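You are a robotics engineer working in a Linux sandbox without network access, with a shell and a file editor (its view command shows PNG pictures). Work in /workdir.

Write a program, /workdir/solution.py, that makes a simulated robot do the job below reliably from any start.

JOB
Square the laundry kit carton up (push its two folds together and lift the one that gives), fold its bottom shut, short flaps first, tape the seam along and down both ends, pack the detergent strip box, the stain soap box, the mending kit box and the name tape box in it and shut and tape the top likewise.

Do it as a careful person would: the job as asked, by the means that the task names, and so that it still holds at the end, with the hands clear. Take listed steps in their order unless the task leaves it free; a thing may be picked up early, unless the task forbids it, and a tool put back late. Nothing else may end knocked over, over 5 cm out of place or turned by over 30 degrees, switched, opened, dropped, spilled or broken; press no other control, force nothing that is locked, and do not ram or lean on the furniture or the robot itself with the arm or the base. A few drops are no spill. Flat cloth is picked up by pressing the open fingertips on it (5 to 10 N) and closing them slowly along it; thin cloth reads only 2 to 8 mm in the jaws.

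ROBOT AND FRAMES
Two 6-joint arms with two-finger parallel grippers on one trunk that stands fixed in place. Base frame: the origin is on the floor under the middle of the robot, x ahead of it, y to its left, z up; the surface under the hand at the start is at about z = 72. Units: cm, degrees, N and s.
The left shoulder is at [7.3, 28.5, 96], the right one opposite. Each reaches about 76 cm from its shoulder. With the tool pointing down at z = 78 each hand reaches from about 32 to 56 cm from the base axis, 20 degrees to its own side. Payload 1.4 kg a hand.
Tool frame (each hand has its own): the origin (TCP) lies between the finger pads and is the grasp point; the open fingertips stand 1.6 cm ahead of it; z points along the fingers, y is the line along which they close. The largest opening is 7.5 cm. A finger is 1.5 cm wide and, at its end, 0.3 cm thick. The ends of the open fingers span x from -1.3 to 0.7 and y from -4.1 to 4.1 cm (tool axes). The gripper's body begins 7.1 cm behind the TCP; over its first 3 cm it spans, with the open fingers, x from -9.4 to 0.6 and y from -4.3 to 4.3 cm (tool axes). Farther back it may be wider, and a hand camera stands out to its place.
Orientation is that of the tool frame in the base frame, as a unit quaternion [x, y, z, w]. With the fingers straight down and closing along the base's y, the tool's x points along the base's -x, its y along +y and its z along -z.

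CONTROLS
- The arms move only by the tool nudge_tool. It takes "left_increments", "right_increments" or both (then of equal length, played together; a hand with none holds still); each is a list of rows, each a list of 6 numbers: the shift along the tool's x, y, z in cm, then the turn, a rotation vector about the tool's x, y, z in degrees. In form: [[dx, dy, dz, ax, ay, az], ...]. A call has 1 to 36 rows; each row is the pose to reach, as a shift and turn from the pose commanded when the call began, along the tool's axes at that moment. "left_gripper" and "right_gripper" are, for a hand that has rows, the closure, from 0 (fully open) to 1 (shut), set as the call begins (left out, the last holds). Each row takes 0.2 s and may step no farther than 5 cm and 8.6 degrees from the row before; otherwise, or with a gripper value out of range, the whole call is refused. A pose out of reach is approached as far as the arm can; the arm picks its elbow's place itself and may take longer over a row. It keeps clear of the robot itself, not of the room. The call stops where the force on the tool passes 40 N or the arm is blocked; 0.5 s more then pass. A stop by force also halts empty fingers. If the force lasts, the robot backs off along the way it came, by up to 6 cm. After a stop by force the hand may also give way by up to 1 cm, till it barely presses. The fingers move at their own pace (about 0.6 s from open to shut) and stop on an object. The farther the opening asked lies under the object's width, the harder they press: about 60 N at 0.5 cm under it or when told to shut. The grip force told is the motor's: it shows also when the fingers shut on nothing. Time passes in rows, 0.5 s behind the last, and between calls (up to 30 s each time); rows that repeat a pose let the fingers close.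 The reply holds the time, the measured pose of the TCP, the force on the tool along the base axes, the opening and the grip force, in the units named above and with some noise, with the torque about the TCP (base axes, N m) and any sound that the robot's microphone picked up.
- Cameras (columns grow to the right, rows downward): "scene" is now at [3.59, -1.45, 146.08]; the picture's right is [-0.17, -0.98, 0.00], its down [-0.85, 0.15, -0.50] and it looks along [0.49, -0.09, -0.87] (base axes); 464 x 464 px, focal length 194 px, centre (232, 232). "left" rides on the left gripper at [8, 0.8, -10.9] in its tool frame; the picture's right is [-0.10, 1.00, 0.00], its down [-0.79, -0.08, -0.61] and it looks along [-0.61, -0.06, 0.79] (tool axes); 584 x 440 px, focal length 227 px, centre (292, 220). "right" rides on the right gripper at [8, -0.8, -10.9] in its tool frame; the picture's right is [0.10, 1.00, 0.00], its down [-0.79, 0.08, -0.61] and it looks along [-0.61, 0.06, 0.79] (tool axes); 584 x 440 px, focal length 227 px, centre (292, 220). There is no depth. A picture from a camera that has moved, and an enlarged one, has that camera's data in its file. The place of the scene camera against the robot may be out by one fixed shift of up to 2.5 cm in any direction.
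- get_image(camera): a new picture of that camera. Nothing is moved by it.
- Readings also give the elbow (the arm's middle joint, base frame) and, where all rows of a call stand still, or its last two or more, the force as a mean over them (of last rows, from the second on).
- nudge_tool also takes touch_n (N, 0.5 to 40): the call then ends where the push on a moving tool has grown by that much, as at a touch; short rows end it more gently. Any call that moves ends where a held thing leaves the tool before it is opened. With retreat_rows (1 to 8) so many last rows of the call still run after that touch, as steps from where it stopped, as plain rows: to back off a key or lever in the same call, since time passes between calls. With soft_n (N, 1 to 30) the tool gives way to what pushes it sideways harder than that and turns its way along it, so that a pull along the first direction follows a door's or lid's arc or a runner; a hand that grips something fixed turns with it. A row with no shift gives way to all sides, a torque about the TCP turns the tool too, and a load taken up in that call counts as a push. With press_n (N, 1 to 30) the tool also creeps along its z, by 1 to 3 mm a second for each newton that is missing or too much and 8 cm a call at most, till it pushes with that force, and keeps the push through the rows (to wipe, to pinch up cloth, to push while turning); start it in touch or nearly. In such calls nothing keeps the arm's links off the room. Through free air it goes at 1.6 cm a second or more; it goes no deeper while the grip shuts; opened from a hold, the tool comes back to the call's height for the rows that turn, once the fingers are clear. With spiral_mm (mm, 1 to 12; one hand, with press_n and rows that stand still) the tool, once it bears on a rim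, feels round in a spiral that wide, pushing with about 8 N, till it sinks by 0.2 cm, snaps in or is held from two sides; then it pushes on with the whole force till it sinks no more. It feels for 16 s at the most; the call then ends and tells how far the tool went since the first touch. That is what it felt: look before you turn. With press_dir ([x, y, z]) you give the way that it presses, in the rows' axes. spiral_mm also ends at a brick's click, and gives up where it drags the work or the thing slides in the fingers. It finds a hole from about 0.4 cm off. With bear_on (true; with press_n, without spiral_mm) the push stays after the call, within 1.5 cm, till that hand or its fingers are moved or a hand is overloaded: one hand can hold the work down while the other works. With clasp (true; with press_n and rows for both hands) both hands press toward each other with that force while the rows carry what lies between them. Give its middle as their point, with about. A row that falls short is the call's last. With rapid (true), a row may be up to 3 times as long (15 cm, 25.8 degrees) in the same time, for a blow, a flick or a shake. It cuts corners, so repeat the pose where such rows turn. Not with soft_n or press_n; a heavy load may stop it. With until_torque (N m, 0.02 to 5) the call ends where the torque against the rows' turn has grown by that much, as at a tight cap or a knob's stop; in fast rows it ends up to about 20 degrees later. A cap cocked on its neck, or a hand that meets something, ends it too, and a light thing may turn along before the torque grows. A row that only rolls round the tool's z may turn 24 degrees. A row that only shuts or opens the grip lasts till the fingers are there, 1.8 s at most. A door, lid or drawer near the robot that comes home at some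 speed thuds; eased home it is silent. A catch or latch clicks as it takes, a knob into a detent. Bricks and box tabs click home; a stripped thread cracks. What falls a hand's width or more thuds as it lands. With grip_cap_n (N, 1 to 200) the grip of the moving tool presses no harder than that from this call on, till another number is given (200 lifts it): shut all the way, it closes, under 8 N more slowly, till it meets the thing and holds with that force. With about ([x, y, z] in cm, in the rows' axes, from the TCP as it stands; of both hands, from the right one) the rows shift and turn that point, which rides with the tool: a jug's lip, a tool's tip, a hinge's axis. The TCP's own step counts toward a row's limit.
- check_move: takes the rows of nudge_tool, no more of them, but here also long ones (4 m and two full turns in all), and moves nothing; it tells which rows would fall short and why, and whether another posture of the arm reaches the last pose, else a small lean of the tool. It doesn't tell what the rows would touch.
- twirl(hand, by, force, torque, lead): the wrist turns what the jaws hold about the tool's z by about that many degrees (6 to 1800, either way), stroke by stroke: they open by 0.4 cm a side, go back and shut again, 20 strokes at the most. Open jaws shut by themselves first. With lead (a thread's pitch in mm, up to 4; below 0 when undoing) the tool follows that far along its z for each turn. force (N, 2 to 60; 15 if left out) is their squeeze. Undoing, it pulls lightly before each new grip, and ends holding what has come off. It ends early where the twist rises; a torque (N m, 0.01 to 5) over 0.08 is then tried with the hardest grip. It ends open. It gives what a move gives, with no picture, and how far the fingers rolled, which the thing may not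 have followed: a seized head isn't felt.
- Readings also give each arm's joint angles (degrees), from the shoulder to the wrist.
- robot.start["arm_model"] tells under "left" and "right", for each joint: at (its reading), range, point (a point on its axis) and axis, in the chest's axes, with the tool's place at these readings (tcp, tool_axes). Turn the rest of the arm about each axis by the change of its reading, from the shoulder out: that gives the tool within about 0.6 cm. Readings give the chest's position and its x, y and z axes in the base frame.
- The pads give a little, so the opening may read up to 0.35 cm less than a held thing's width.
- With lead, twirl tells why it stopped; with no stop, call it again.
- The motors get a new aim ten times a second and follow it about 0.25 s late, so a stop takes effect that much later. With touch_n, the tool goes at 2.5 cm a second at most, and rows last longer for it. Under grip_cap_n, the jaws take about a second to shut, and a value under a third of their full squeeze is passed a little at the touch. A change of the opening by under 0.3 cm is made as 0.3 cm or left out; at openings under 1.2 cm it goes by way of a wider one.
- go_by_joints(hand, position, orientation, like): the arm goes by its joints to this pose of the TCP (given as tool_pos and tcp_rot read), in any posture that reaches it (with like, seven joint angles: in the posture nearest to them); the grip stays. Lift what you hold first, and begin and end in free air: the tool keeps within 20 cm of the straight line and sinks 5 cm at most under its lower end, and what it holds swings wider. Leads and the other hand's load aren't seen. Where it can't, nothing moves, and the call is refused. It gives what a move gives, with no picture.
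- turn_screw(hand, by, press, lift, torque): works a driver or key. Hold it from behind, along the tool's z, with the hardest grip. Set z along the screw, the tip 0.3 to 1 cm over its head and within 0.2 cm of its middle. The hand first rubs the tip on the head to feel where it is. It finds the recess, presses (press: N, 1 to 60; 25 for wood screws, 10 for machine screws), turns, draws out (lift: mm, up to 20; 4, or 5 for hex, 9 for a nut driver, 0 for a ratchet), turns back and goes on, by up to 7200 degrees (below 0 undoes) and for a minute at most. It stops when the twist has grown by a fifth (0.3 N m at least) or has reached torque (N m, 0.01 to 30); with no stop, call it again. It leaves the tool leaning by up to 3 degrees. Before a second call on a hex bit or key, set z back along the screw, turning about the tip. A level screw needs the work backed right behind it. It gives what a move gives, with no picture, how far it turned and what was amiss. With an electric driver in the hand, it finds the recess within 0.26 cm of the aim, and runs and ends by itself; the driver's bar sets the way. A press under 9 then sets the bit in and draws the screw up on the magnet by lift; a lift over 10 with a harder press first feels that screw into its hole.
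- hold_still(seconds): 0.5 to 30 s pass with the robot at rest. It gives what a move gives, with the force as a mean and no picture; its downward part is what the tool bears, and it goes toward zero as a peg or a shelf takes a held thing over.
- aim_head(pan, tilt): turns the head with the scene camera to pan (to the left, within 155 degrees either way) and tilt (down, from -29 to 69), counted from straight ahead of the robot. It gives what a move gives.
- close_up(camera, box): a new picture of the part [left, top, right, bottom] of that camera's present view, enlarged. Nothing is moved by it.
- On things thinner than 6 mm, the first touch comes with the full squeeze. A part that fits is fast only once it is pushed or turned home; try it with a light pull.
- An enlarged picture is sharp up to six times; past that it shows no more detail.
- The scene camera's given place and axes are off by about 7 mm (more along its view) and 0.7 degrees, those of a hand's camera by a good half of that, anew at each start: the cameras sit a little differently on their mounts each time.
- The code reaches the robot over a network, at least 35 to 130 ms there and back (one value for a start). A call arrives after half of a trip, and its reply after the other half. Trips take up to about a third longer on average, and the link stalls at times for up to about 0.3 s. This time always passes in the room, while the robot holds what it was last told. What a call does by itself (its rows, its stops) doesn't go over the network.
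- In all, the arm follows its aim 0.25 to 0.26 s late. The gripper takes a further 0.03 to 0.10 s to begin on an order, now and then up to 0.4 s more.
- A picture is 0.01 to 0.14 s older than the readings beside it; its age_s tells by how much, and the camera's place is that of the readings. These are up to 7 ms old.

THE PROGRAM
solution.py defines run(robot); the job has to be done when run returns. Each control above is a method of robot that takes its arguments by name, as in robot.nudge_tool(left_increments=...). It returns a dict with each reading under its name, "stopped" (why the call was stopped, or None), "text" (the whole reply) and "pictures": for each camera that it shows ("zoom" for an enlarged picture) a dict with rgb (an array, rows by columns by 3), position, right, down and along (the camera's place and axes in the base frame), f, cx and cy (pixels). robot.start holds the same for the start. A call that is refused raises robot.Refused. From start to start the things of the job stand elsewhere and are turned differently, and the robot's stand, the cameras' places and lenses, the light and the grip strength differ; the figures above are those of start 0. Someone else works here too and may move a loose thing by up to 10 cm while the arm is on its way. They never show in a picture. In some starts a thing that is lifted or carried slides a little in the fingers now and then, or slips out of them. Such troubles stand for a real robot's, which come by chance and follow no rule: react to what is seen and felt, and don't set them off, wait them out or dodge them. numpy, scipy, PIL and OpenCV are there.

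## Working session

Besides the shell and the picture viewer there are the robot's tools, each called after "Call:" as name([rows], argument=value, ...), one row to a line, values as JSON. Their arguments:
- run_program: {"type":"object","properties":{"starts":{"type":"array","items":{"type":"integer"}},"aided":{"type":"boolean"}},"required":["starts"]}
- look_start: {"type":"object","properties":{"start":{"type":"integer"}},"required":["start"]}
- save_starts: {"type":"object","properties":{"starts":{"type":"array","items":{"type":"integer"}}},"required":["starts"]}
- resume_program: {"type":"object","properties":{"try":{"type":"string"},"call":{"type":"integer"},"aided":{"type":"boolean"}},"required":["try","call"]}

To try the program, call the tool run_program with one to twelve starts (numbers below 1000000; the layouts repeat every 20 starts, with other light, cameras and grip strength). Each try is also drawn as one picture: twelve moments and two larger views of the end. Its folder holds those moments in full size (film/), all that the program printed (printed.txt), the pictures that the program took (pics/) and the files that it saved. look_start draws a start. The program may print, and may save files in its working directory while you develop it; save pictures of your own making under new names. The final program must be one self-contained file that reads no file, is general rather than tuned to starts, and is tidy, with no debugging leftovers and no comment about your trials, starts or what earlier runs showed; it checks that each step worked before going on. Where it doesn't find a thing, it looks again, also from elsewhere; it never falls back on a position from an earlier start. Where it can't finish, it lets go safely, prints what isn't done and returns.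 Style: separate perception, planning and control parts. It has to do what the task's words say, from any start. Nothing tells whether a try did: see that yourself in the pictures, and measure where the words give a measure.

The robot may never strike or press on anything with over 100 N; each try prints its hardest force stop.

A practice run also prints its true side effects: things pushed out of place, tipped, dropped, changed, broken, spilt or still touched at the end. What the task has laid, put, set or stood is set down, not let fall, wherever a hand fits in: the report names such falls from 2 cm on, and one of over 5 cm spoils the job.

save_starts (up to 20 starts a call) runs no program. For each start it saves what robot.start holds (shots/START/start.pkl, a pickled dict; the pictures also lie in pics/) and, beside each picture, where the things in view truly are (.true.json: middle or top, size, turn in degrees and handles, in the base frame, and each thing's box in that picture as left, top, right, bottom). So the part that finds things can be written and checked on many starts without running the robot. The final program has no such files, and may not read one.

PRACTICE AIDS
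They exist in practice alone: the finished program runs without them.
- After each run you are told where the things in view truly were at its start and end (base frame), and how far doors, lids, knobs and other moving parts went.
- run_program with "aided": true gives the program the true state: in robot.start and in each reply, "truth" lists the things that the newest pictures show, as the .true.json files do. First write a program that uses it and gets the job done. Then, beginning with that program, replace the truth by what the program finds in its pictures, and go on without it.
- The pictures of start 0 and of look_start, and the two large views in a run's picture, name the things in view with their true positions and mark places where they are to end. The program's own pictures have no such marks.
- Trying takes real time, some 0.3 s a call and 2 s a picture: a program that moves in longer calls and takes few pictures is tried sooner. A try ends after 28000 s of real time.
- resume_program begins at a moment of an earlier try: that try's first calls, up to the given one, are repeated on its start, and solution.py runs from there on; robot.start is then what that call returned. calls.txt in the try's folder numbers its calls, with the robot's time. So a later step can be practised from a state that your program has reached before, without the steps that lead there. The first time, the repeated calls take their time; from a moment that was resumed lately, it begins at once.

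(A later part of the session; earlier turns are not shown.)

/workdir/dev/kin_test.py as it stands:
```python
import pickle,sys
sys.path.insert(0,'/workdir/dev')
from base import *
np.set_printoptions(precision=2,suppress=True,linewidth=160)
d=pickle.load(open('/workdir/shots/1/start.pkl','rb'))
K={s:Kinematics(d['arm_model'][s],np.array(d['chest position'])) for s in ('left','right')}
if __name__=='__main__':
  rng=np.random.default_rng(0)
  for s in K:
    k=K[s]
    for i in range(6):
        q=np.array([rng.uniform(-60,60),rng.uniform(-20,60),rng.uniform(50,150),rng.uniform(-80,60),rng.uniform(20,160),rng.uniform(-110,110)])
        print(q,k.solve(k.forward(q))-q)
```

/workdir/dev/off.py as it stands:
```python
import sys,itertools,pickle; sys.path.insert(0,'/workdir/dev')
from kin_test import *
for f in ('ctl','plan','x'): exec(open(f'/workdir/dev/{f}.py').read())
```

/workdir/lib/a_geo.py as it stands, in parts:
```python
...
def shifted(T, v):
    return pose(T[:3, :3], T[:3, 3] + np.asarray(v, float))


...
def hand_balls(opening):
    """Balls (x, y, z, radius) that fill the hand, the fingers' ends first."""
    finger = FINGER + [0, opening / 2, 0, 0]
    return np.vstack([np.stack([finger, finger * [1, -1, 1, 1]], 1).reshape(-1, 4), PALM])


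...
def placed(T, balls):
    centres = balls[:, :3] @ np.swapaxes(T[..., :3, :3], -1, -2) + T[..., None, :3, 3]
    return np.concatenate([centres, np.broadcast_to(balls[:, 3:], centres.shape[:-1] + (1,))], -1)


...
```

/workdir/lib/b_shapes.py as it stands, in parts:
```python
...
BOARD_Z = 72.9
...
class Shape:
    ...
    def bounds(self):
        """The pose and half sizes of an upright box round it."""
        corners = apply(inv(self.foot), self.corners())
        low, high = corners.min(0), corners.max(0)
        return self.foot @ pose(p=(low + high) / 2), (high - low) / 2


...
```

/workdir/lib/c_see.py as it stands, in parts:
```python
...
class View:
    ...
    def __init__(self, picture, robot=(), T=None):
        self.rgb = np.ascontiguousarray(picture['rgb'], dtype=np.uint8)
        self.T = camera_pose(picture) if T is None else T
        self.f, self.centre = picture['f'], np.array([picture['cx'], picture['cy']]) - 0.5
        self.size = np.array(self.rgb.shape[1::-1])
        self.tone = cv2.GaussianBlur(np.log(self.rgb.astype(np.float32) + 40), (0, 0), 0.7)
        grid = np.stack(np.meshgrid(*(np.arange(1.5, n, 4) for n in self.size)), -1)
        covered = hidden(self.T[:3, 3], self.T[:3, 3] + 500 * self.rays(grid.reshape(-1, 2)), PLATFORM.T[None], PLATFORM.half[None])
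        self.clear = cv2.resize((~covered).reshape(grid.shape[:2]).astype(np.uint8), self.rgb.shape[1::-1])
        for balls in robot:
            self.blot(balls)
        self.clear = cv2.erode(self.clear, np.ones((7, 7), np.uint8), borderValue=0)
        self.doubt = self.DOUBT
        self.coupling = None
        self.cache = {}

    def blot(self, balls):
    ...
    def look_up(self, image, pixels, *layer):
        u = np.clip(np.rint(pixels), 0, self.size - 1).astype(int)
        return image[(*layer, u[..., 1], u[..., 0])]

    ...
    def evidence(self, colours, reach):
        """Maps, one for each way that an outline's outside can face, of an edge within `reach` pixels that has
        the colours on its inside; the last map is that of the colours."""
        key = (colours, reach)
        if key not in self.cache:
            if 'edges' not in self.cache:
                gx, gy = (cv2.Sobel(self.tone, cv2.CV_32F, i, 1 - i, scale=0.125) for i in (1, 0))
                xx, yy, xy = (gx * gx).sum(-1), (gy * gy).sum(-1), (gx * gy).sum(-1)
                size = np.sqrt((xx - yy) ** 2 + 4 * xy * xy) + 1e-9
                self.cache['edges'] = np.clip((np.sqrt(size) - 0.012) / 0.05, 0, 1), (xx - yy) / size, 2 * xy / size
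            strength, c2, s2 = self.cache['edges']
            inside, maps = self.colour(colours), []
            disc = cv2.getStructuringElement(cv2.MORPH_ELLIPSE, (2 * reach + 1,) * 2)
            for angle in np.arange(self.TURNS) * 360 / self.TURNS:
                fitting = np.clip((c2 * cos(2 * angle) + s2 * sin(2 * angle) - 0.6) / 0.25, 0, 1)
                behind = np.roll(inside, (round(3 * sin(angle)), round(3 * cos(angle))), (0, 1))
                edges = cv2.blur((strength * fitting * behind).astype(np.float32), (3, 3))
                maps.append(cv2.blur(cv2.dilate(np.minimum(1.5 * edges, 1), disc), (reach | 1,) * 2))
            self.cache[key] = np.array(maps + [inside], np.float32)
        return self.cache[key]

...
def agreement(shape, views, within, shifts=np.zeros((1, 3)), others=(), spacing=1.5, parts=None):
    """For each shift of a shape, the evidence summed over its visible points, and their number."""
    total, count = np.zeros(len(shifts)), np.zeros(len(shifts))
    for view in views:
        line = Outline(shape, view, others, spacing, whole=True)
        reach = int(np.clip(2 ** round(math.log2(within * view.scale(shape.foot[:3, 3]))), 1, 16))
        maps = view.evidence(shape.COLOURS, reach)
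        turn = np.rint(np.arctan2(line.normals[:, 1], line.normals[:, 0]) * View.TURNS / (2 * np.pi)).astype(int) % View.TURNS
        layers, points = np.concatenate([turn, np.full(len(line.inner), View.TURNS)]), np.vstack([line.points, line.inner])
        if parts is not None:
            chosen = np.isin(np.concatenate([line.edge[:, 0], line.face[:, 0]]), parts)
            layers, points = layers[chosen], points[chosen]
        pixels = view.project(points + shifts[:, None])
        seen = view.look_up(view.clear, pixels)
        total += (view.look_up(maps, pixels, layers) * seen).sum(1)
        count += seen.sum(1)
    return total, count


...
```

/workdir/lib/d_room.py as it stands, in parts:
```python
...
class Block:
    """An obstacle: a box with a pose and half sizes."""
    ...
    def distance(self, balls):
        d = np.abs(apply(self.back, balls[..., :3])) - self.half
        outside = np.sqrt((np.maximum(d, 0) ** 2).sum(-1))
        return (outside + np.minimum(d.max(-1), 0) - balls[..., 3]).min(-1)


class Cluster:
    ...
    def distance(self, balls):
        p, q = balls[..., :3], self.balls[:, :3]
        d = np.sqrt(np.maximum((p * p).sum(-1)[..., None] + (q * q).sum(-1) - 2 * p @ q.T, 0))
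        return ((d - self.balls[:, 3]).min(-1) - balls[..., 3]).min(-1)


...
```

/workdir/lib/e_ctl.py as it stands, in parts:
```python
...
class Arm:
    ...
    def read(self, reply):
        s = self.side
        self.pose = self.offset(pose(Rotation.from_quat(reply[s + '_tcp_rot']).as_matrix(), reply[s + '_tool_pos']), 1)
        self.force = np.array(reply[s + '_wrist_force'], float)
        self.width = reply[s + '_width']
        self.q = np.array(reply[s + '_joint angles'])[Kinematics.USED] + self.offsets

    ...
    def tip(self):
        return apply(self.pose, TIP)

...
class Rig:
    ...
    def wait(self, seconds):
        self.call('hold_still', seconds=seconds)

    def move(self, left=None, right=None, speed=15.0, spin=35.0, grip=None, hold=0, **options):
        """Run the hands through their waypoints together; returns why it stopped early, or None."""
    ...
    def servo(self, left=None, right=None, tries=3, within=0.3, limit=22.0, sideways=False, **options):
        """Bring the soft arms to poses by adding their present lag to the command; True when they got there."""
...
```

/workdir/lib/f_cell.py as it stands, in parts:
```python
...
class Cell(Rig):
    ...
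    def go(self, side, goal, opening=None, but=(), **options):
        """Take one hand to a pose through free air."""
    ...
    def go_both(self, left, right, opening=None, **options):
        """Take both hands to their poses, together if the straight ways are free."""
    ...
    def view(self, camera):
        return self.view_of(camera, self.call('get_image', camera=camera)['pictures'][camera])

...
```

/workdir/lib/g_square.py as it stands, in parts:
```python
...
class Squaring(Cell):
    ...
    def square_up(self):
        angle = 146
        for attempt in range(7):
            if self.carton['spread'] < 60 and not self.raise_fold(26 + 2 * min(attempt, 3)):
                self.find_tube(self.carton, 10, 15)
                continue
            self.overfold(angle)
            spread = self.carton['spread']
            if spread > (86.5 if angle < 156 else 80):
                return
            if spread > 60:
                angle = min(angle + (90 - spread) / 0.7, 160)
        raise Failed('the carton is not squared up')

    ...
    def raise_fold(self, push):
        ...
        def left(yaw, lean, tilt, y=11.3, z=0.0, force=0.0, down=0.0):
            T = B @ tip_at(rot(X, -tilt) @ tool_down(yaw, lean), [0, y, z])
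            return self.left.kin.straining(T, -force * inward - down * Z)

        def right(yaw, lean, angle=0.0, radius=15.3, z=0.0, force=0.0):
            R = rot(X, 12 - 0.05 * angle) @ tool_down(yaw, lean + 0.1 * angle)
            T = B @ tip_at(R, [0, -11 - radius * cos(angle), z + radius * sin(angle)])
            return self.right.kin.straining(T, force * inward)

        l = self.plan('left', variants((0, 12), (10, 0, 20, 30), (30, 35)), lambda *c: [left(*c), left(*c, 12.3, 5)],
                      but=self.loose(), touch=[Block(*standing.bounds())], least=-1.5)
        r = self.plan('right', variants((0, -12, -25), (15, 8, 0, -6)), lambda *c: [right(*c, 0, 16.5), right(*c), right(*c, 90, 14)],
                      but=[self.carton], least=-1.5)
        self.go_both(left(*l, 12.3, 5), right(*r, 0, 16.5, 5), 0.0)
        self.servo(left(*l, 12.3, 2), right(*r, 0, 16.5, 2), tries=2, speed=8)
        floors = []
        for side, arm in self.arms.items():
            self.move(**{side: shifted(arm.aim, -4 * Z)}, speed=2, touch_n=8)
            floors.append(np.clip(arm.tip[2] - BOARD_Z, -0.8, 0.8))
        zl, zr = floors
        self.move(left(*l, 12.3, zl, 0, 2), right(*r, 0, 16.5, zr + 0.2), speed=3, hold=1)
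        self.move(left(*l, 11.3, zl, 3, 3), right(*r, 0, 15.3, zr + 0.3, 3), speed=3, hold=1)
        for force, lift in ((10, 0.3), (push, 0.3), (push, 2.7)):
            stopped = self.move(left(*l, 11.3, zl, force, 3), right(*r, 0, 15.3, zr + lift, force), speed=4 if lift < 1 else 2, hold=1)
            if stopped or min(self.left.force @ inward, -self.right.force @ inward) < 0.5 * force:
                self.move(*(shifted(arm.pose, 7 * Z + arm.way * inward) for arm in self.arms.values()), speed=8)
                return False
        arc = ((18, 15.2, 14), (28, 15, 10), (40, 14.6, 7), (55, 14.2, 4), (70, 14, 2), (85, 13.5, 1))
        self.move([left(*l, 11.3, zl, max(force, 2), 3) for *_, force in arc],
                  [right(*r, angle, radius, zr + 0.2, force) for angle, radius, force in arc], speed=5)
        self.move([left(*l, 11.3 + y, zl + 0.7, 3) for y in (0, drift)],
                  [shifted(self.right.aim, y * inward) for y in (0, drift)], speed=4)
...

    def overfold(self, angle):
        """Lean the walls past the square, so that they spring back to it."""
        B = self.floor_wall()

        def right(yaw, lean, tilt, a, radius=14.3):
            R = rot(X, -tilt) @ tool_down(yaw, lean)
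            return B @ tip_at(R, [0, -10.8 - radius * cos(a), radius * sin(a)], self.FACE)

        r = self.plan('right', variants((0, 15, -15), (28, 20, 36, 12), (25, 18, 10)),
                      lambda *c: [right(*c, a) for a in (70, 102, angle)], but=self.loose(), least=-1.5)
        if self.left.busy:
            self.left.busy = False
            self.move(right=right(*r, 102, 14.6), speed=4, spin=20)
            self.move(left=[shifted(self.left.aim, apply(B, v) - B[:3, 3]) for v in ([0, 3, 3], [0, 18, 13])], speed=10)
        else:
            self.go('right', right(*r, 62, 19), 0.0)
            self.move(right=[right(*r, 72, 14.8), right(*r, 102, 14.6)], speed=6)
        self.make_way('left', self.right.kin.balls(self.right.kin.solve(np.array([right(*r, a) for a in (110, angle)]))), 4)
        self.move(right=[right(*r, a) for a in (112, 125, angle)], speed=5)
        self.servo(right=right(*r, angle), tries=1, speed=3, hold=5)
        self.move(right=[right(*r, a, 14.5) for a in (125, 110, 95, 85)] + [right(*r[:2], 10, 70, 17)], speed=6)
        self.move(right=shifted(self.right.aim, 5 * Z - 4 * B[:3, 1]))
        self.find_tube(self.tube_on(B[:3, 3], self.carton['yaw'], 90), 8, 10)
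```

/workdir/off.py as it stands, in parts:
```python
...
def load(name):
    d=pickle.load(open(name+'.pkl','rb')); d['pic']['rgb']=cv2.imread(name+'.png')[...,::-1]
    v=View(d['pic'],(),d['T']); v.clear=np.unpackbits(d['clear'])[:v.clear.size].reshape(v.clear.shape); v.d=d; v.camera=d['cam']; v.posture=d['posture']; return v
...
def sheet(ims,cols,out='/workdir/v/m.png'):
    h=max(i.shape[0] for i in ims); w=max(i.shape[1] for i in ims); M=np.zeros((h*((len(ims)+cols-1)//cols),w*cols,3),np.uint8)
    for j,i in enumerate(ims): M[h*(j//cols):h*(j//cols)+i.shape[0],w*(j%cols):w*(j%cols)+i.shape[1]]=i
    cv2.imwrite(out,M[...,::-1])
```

Call:
run_program(starts=[21,26,34], aided=true)

```text
start 21: the program ran to its end; ended at 145 s after 45 calls; force stops 0; side effects: none; picture: runs/071_start21/film.png
truly, at the start (base frame, cm): laundry kit carton middle [29.7, -7.3, 73.1], turned -92.0 degrees; detergent strip box middle [41.5, 12.1, 74.3], turned -155.0 degrees; laundry kit carton inside top [25.2, -7.2, 80.7], turned -92.0 degrees; stain soap box middle [26.6, 25.6, 74.4], turned -90.0 degrees; mending kit box middle [29.8, 14.7, 74.0], turned -103.0 degrees; name tape box middle [19.8, 24.6, 74.1], turned 100.0 degrees; laundry kit carton left wall middle [29.8, -3.8, 73.7], turned to 2.0 degrees (shut 90.0, open 0.0); laundry kit carton left top flap middle [38.3, -4.1, 73.7], turned to 0.0 degrees (shut 90.0, open 0.0); laundry kit carton front top flap middle [38.6, -7.6, 73.1], turned to 0.0 degrees (shut 90.0, open 0.0); black work board middle [30.4, -15.9, 72.4], turned -92.0 degrees; laundry kit carton back wall middle [29.2, -22.3, 74.0], turned to 178.0 degrees (shut 90.0, open 0.0); laundry kit carton left bottom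 flap middle [21.3, -3.6, 73.7], turned to 0.0 degrees (shut 90.0, open 0.0); laundry kit carton front bottom flap middle [20.8, -7.1, 73.1], turned to 0.0 degrees (shut 90.0, open 0.0); laundry kit carton back top flap middle [38.1, -22.6, 74.0], turned to 0.0 degrees (shut 90.0, open 0.0); laundry kit carton back bottom flap middle [20.3, -22.0, 74.0], turned to 0.0 degrees (shut 90.0, open 0.0); carton leaflet middle [65.2, -17.9, 85.3], turned -86.0 degrees
truly, at the end (base frame, cm): detergent strip box middle [41.5, 12.1, 74.3], turned -155.0 degrees; stain soap box middle [26.6, 25.6, 74.4], turned -90.0 degrees; mending kit box middle [29.8, 14.7, 74.0], turned -103.0 degrees; name tape box middle [19.8, 24.6, 74.1], turned 100.0 degrees; laundry kit carton right wall middle [29.4, -17.9, 80.8], turned to 87.8 degrees (shut 90.0, open 0.0); laundry kit carton right bottom flap middle [20.9, -17.7, 80.7], turned to -0.0 degrees (shut 90.0, open 0.0); laundry kit carton right top flap middle [37.9, -18.2, 80.7], turned to -0.0 degrees (shut 90.0, open 0.0); laundry kit carton back wall middle [29.7, -7.0, 88.4], turned to 92.2 degrees (shut 90.0, open 0.0); laundry kit carton back bottom flap middle [20.9, -6.8, 88.4], turned to 0.0 degrees (shut 90.0, open 0.0); laundry kit carton back top flap middle [38.6, -7.3, 88.4], turned to 0.0 degrees (shut 90.0, open 0.0); black work board middle [30.4, -15.9, 72.4], turned -92.0 degrees; laundry kit carton left wall middle [30.1, 4.4, 80.8], turned to 87.8 degrees (shut 90.0, open 0.0); laundry kit carton left bottom flap middle [21.6, 4.7, 80.8], turned to 0.0 degrees (shut 90.0, open 0.0); laundry kit carton left top flap middle [38.6, 4.2, 80.8], turned to 0.1 degrees (shut 90.0, open 0.0); red tape gun middle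 [29.7, -48.8, 75.8], turned -2.0 degrees; laundry kit carton front bottom flap middle [20.9, -6.2, 73.1], turned to 0.0 degrees (shut 90.0, open 0.0)
truly, parts that move: laundry kit carton left wall turns from 90 (shut) to 0 (open) degrees: 2 at the start, 2 to 135 on the way, 87.8 at the end; laundry kit carton left top flap turns from 90 (shut) to 0 (open) degrees: 0 at the start, 0 to 0.1 on the way, 0.1 at the end; laundry kit carton front top flap turns from 90 (shut) to 0 (open) degrees: 0 at the start, 0 to 0.1 on the way, 0.1 at the end; laundry kit carton back wall turns from 90 (shut) to 0 (open) degrees: 178 at the start, 45 to 178 on the way, 92.2 at the end; laundry kit carton left bottom flap turns from 90 (shut) to 0 (open) degrees: 0 at the start, 0 to 0 on the way, 0 at the end; laundry kit carton front bottom flap turns from 90 (shut) to 0 (open) degrees: 0 at the start, 0 to 0 on the way, 0 at the end; laundry kit carton back top flap turns from 90 (shut) to 0 (open) degrees: 0 at the start, 0 to 0 on the way, 0 at the end; laundry kit carton back bottom flap turns from 90 (shut) to 0 (open) degrees: 0 at the start, 0 to 0 on the way, 0 at the end
#24 t=61 survey Lw=2 | [ 29.8 -14.4  73.5] 89 spread=2
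#45 t=144 square_up true[29.7 -6.8 80.8] seam88 top[ 1.   -0.03  0.  ] Lw=88 Rw=88 | [29.6 -6.4 80.8] 89 spread=87

start 26: the program ran to its end; ended at 269 s after 122 calls; force stops 0; side effects: none; picture: runs/071_start26/film.png
truly, at the start (base frame, cm): laundry kit carton middle [35.7, -9.1, 73.1], turned -91.0 degrees; detergent strip box middle [46.7, 16.0, 74.3], turned 88.0 degrees; laundry kit carton inside top [31.2, -9.0, 80.7], turned -91.0 degrees; stain soap box middle [36.3, 22.6, 74.4], turned -13.0 degrees; mending kit box middle [32.1, 13.4, 74.0], turned -88.0 degrees; name tape box middle [35.2, 5.3, 74.1], turned 179.0 degrees; laundry kit carton back wall middle [35.4, -24.1, 74.0], turned to 178.0 degrees (shut 90.0, open 0.0); black work board middle [36.5, -17.6, 72.4], turned -91.0 degrees; laundry kit carton back bottom flap middle [26.5, -23.9, 74.0], turned to 0.0 degrees (shut 90.0, open 0.0); laundry kit carton back top flap middle [44.3, -24.3, 74.0], turned to 0.0 degrees (shut 90.0, open 0.0); laundry kit carton left wall middle [35.8, -5.6, 73.7], turned to 2.0 degrees (shut 90.0, open 0.0); laundry kit carton front bottom flap middle [26.8, -9.0, 73.1], turned to 0.0 degrees (shut 90.0, open 0.0); laundry kit carton front top flap middle [44.6, -9.3, 73.1], turned to 0.0 degrees (shut 90.0, open 0.0); laundry kit carton left bottom flap middle [27.3, -5.5, 73.7], turned to 0.0 degrees (shut 90.0, open 0.0); laundry kit carton left top flap middle [44.3, -5.8, 73.7], turned to 0.0 degrees (shut 90.0, open 0.0); carton leaflet middle [69.0, -8.7, 85.3], turned -87.0 degrees
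truly, at the end (base frame, cm): detergent strip box middle [47.2, 19.8, 74.3], turned 86.0 degrees; laundry kit carton inside top [32.1, 4.2, 80.7], turned -94.0 degrees; stain soap box middle [36.8, 26.7, 74.4], turned -47.0 degrees; mending kit box middle [30.9, 22.5, 74.0], turned -83.0 degrees; name tape box middle [35.0, 17.1, 74.1], turned -175.0 degrees; laundry kit carton right bottom flap middle [26.6, -14.0, 73.3], turned to -0.1 degrees (shut 90.0, open 0.0); laundry kit carton back bottom flap middle [26.5, -10.4, 74.0], turned to 0.1 degrees (shut 90.0, open 0.0); laundry kit carton right wall middle [35.1, -14.6, 73.3], turned to 2.0 degrees (shut 90.0, open 0.0); black work board middle [36.6, -17.6, 72.4], turned -91.0 degrees; laundry kit carton back wall middle [35.4, -11.1, 74.0], turned to 178.0 degrees (shut 90.0, open 0.0); laundry kit carton right top flap middle [43.6, -15.3, 73.3], turned to -0.1 degrees (shut 90.0, open 0.0); laundry kit carton back top flap middle [44.2, -11.8, 74.0], turned to 0.1 degrees (shut 90.0, open 0.0); laundry kit carton left bottom flap middle [28.4, 8.0, 73.7], turned to 0.3 degrees (shut 90.0, open 0.0); laundry kit carton left wall middle [36.8, 7.3, 73.7], turned to 2.0 degrees (shut 90.0, open 0.0); laundry kit carton front bottom flap middle [27.7, 4.5, 73.1], turned to 0.0 degrees (shut 90.0, open 0.0); red tape gun middle [36.3, -50.6, 75.8], turned -1.0 degrees
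truly, parts that move: laundry kit carton back wall turns from 90 (shut) to 0 (open) degrees: 178 at the start, 178 to 178 on the way, 178 at the end; laundry kit carton back bottom flap turns from 90 (shut) to 0 (open) degrees: 0 at the start, 0 to 0.1 on the way, 0.1 at the end; laundry kit carton back top flap turns from 90 (shut) to 0 (open) degrees: 0 at the start, 0 to 0.1 on the way, 0.1 at the end; laundry kit carton left wall turns from 90 (shut) to 0 (open) degrees: 2 at the start, 2 to 2 on the way, 2 at the end; laundry kit carton front bottom flap turns from 90 (shut) to 0 (open) degrees: 0 at the start, 0 to 0 on the way, 0 at the end; laundry kit carton front top flap turns from 90 (shut) to 0 (open) degrees: 0 at the start, 0 to 0 on the way, 0 at the end; laundry kit carton left bottom flap turns from 90 (shut) to 0 (open) degrees: 0 at the start, 0 to 0.3 on the way, 0.3 at the end; laundry kit carton left top flap turns from 90 (shut) to 0 (open) degrees: 0 at the start, 0 to 0.1 on the way, 0.1 at the end
  fit stain  0.57 3
#24 t=54 survey Lw=2 | [ 35.9 -15.9  73.5] -90 spread=2
#102 t=235.8 L p=35.7,11.2,93.3 c=35.7,11.2,93.3 F=-2,-0,1 w=7.5 R p=26.3,-23.0,85.4 c=27.0,-23.1,88.0 F=-0,0,0 w=7.5 Lw=2  STOP row 13 (row 13: joint 4, 5 at its end (1 is at the shoulder); short by 0.6 cm and 4.0 degr
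FAILED the carton is not squared up
#122 t=268  Lw=2 Rw=2 | [36.3 -2.8 73.5] 87 spread=2

start 34: the program did not end by itself; ended at 52 s after 23 calls; force stops 0; side effects: none; picture: runs/071_start34/film.png
truly, at the start (base frame, cm): laundry kit carton middle [40.0, 3.5, 73.1], turned -90.0 degrees; detergent strip box middle [60.0, 23.8, 74.1], turned 161.0 degrees; laundry kit carton inside top [35.5, 3.5, 80.7], turned -90.0 degrees; stain soap box middle [31.5, 37.8, 74.4], turned -4.0 degrees; mending kit box middle [46.0, 35.6, 74.0], turned 179.0 degrees; name tape box middle [28.5, 28.0, 74.1], turned -93.0 degrees; laundry kit carton front bottom flap middle [31.1, 3.5, 73.1], turned to 0.0 degrees (shut 90.0, open 0.0); laundry kit carton left bottom flap middle [31.5, 7.0, 73.7], turned to 0.0 degrees (shut 90.0, open 0.0); laundry kit carton back bottom flap middle [31.1, -11.5, 74.0], turned to 0.0 degrees (shut 90.0, open 0.0); laundry kit carton left wall middle [40.0, 7.0, 73.7], turned to 2.0 degrees (shut 90.0, open 0.0); black work board middle [41.0, -5.0, 72.4], turned -90.0 degrees; laundry kit carton back wall middle [40.0, -11.5, 74.0], turned to 178.0 degrees (shut 90.0, open 0.0); laundry kit carton left top flap middle [48.5, 7.0, 73.7], turned to 0.0 degrees (shut 90.0, open 0.0); laundry kit carton front top flap middle [48.9, 3.5, 73.1], turned to 0.0 degrees (shut 90.0, open 0.0); laundry kit carton back top flap middle [48.9, -11.5, 74.0], turned to 0.0 degrees (shut 90.0, open 0.0); red tape gun middle [41.4, -38.0, 75.8], turned 0.0 degrees
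truly, at the end (base frame, cm): laundry kit carton middle [40.0, 3.5, 73.1], turned -90.0 degrees; detergent strip box middle [60.0, 23.8, 74.1], turned 161.0 degrees; laundry kit carton inside top [35.5, 3.5, 80.7], turned -90.0 degrees; stain soap box middle [31.5, 37.8, 74.4], turned -4.0 degrees; mending kit box middle [46.0, 35.6, 74.0], turned 179.0 degrees; name tape box middle [28.5, 28.0, 74.1], turned -93.0 degrees; laundry kit carton right bottom flap middle [31.5, -15.0, 73.3], turned to -0.0 degrees (shut 90.0, open 0.0); laundry kit carton back bottom flap middle [31.1, -11.5, 74.0], turned to 0.0 degrees (shut 90.0, open 0.0); laundry kit carton back wall middle [40.0, -11.5, 74.0], turned to 178.0 degrees (shut 90.0, open 0.0); laundry kit carton left bottom flap middle [31.5, 7.0, 73.7], turned to 0.0 degrees (shut 90.0, open 0.0); laundry kit carton front bottom flap middle [31.1, 3.5, 73.1], turned to 0.0 degrees (shut 90.0, open 0.0); laundry kit carton left wall middle [40.0, 7.0, 73.7], turned to 2.0 degrees (shut 90.0, open 0.0); black work board middle [41.0, -5.0, 72.4], turned -90.0 degrees; laundry kit carton back top flap middle [48.9, -11.5, 74.0], turned to 0.0 degrees (shut 90.0, open 0.0); red tape gun middle [41.4, -38.0, 75.8], turned 0.0 degrees; laundry kit carton left top flap middle [48.5, 7.0, 73.7], turned to 0.0 degrees (shut 90.0, open 0.0)
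truly, parts that move: laundry kit carton front bottom flap turns from 90 (shut) to 0 (open) degrees: 0 at the start, 0 to 0 on the way, 0 at the end; laundry kit carton left bottom flap turns from 90 (shut) to 0 (open) degrees: 0 at the start, 0 to 0 on the way, 0 at the end; laundry kit carton back bottom flap turns from 90 (shut) to 0 (open) degrees: 0 at the start, 0 to 0 on the way, 0 at the end; laundry kit carton left wall turns from 90 (shut) to 0 (open) degrees: 2 at the start, 2 to 2 on the way, 2 at the end; laundry kit carton back wall turns from 90 (shut) to 0 (open) degrees: 178 at the start, 178 to 178 on the way, 178 at the end; laundry kit carton left top flap turns from 90 (shut) to 0 (open) degrees: 0 at the start, 0 to 0 on the way, 0 at the end; laundry kit carton front top flap turns from 90 (shut) to 0 (open) degrees: 0 at the start, 0 to 0 on the way, 0 at the end; laundry kit carton back top flap turns from 90 (shut) to 0 (open) degrees: 0 at the start, 0 to 0 on the way, 0 at the end
```

```bash
cd /workdir; tail -8 runs/071_start34/printed.txt | cut -c1-200; ls runs/071_start34/v*.png | tail -3;  cat > t.py <<'E'
exec(open('/workdir/off.py').read())
V=[load(f[:-4]) for f in sorted(glob.glob('runs/071_start26/v*s.png'))[2:6]]
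sheet([v.rgb for v in V]+[load('runs/071_start34/v023s').rgb] if os.path.exists('runs/071_start34/v023s.png') else [v.rgb for v in V],5)
E
python3 t.py
```

```text
runs/071_start34/v020l.png
runs/071_start34/v022s.png
runs/071_start34/v023s.png
```

View /workdir/v/m.png

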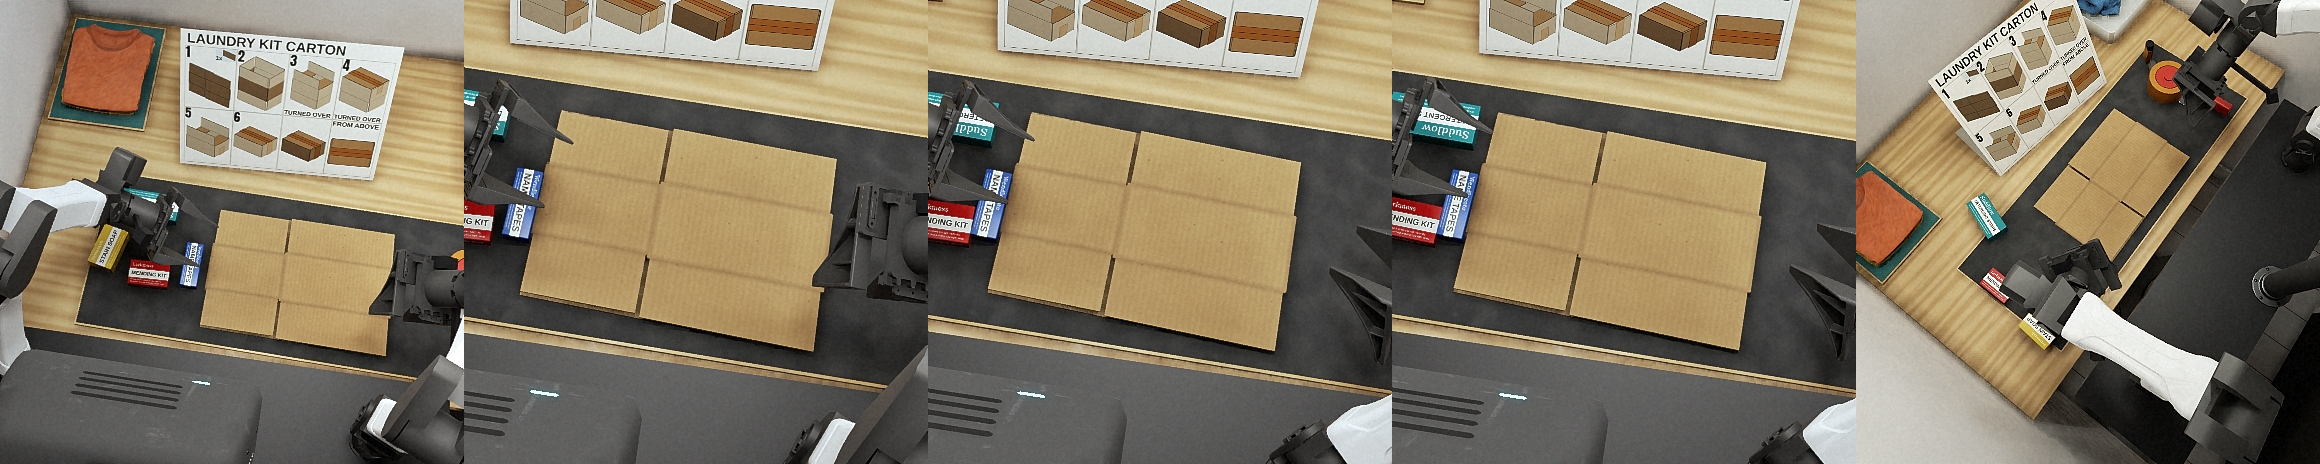

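```bash
cd /workdir; python3 - <<'E'
p='lib/c_see.py'; s=open(p).read()
s=s.replace("        self.cache = {}\n","        self.cache, self.maps = {}, {}\n")
s=s.replace("        if key not in self.cache:\n            if 'edges'","        if key not in self.maps:\n            if 'edges'")
s=s.replace('''            self.cache[key] = np.array(maps + [inside], np.float32)
        return self.cache[key]''','''            self.maps = {**dict(list(self.maps.items())[-1:]), key: (255 * np.array(maps + [inside])).astype(np.uint8)}
        return self.maps[key]''')
s=s.replace("total += (view.look_up(maps, pixels, layers) * seen).sum(1)","total += (view.look_up(maps, pixels, layers) * seen).sum(1) / 255")
s=s.replace("Maps, one for each way","Maps (0 to 255), one for each way")
open(p,'w').write(s)
p='lib/g_square.py'; s=open(p).read()
s=s.replace('''        self.go_both(left(*l, 12.3, 5), right(*r, 0, 16.5, 5), 0.0)
''','''        finger = placed(left(*l, 13.5), hand_balls(0))
        if any(Block(*packet.bounds()).distance(finger) < 0.3 for packet in self.packets.values()):
            self.go('left', left(*l[:2], 4, 10.5, 7), 0.0)
            self.move(left=[left(*l[:2], 4, y, z) for y, z in ((10.5, 1.6), (13, 1.4), (16.5, 1.2), (12.3, 3))], speed=5)
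            self.move(left=left(*l, 12.3, 5))
        self.go_both(left(*l, 12.3, 5), right(*r, 0, 16.5, 5), 0.0)
''')
s=s.replace("floors.append(np.clip(arm.tip[2] - BOARD_Z, -0.8, 0.8))","floors.append(max(arm.tip[2] - BOARD_Z, -0.8))")
s=s.replace('''        zl, zr = floors
''','''        zl, zr = floors
        if max(floors) > 1.0:
            self.move(*(shifted(arm.pose, 6 * Z) for arm in self.arms.values()), speed=8)
            return False
''')
s=s.replace("self.servo(right=right(*r, angle), tries=1, speed=3, hold=5)","self.servo(right=right(*r, angle), tries=1, speed=3)\n        self.wait(seconds)")
s=s.replace("def overfold(self, angle):","def overfold(self, seconds, angle=146):")
s=s.replace('''        angle = 146
        for attempt''','''        for attempt''').replace('''            self.overfold(angle)
            spread = self.carton['spread']
            if spread > (86.5 if angle < 156 else 80):
                return
            if spread > 60:
                angle = min(angle + (90 - spread) / 0.7, 160)
''','''            self.overfold(min(3 + 9 * attempt, 30))
            if self.carton['spread'] > 86 - attempt:
                return
''')
open(p,'w').write(s)
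E
python3 - <<'E'
import re
s=open('/workdir/runs/071_start21/calls.txt').read().split('\n'); print(s[32:46])
E
grep -l "Lw=9[0-9]" /workdir/runs/0[3-5]*/printed.txt | head -3; grep -h "back" /workdir/runs/05[01]*/printed.txt | head -5 | cut -c1-200
```

```text
['33 114.8 s nudge_tool', '34 119.5 s nudge_tool', '35 120.7 s nudge_tool', '36 123.3 s nudge_tool', '37 126.5 s nudge_tool', '38 129.7 s nudge_tool', '39 132.4 s nudge_tool', '40 137.3 s nudge_tool', '41 138.5 s nudge_tool', '42 144.4 s nudge_tool', '43 144.4 s close_up', '44 144.5 s get_image', '45 144.5 s get_image', '']
/workdir/runs/030_start18/printed.txt
/workdir/runs/031_start18/printed.txt
/workdir/runs/032_start18/printed.txt
```

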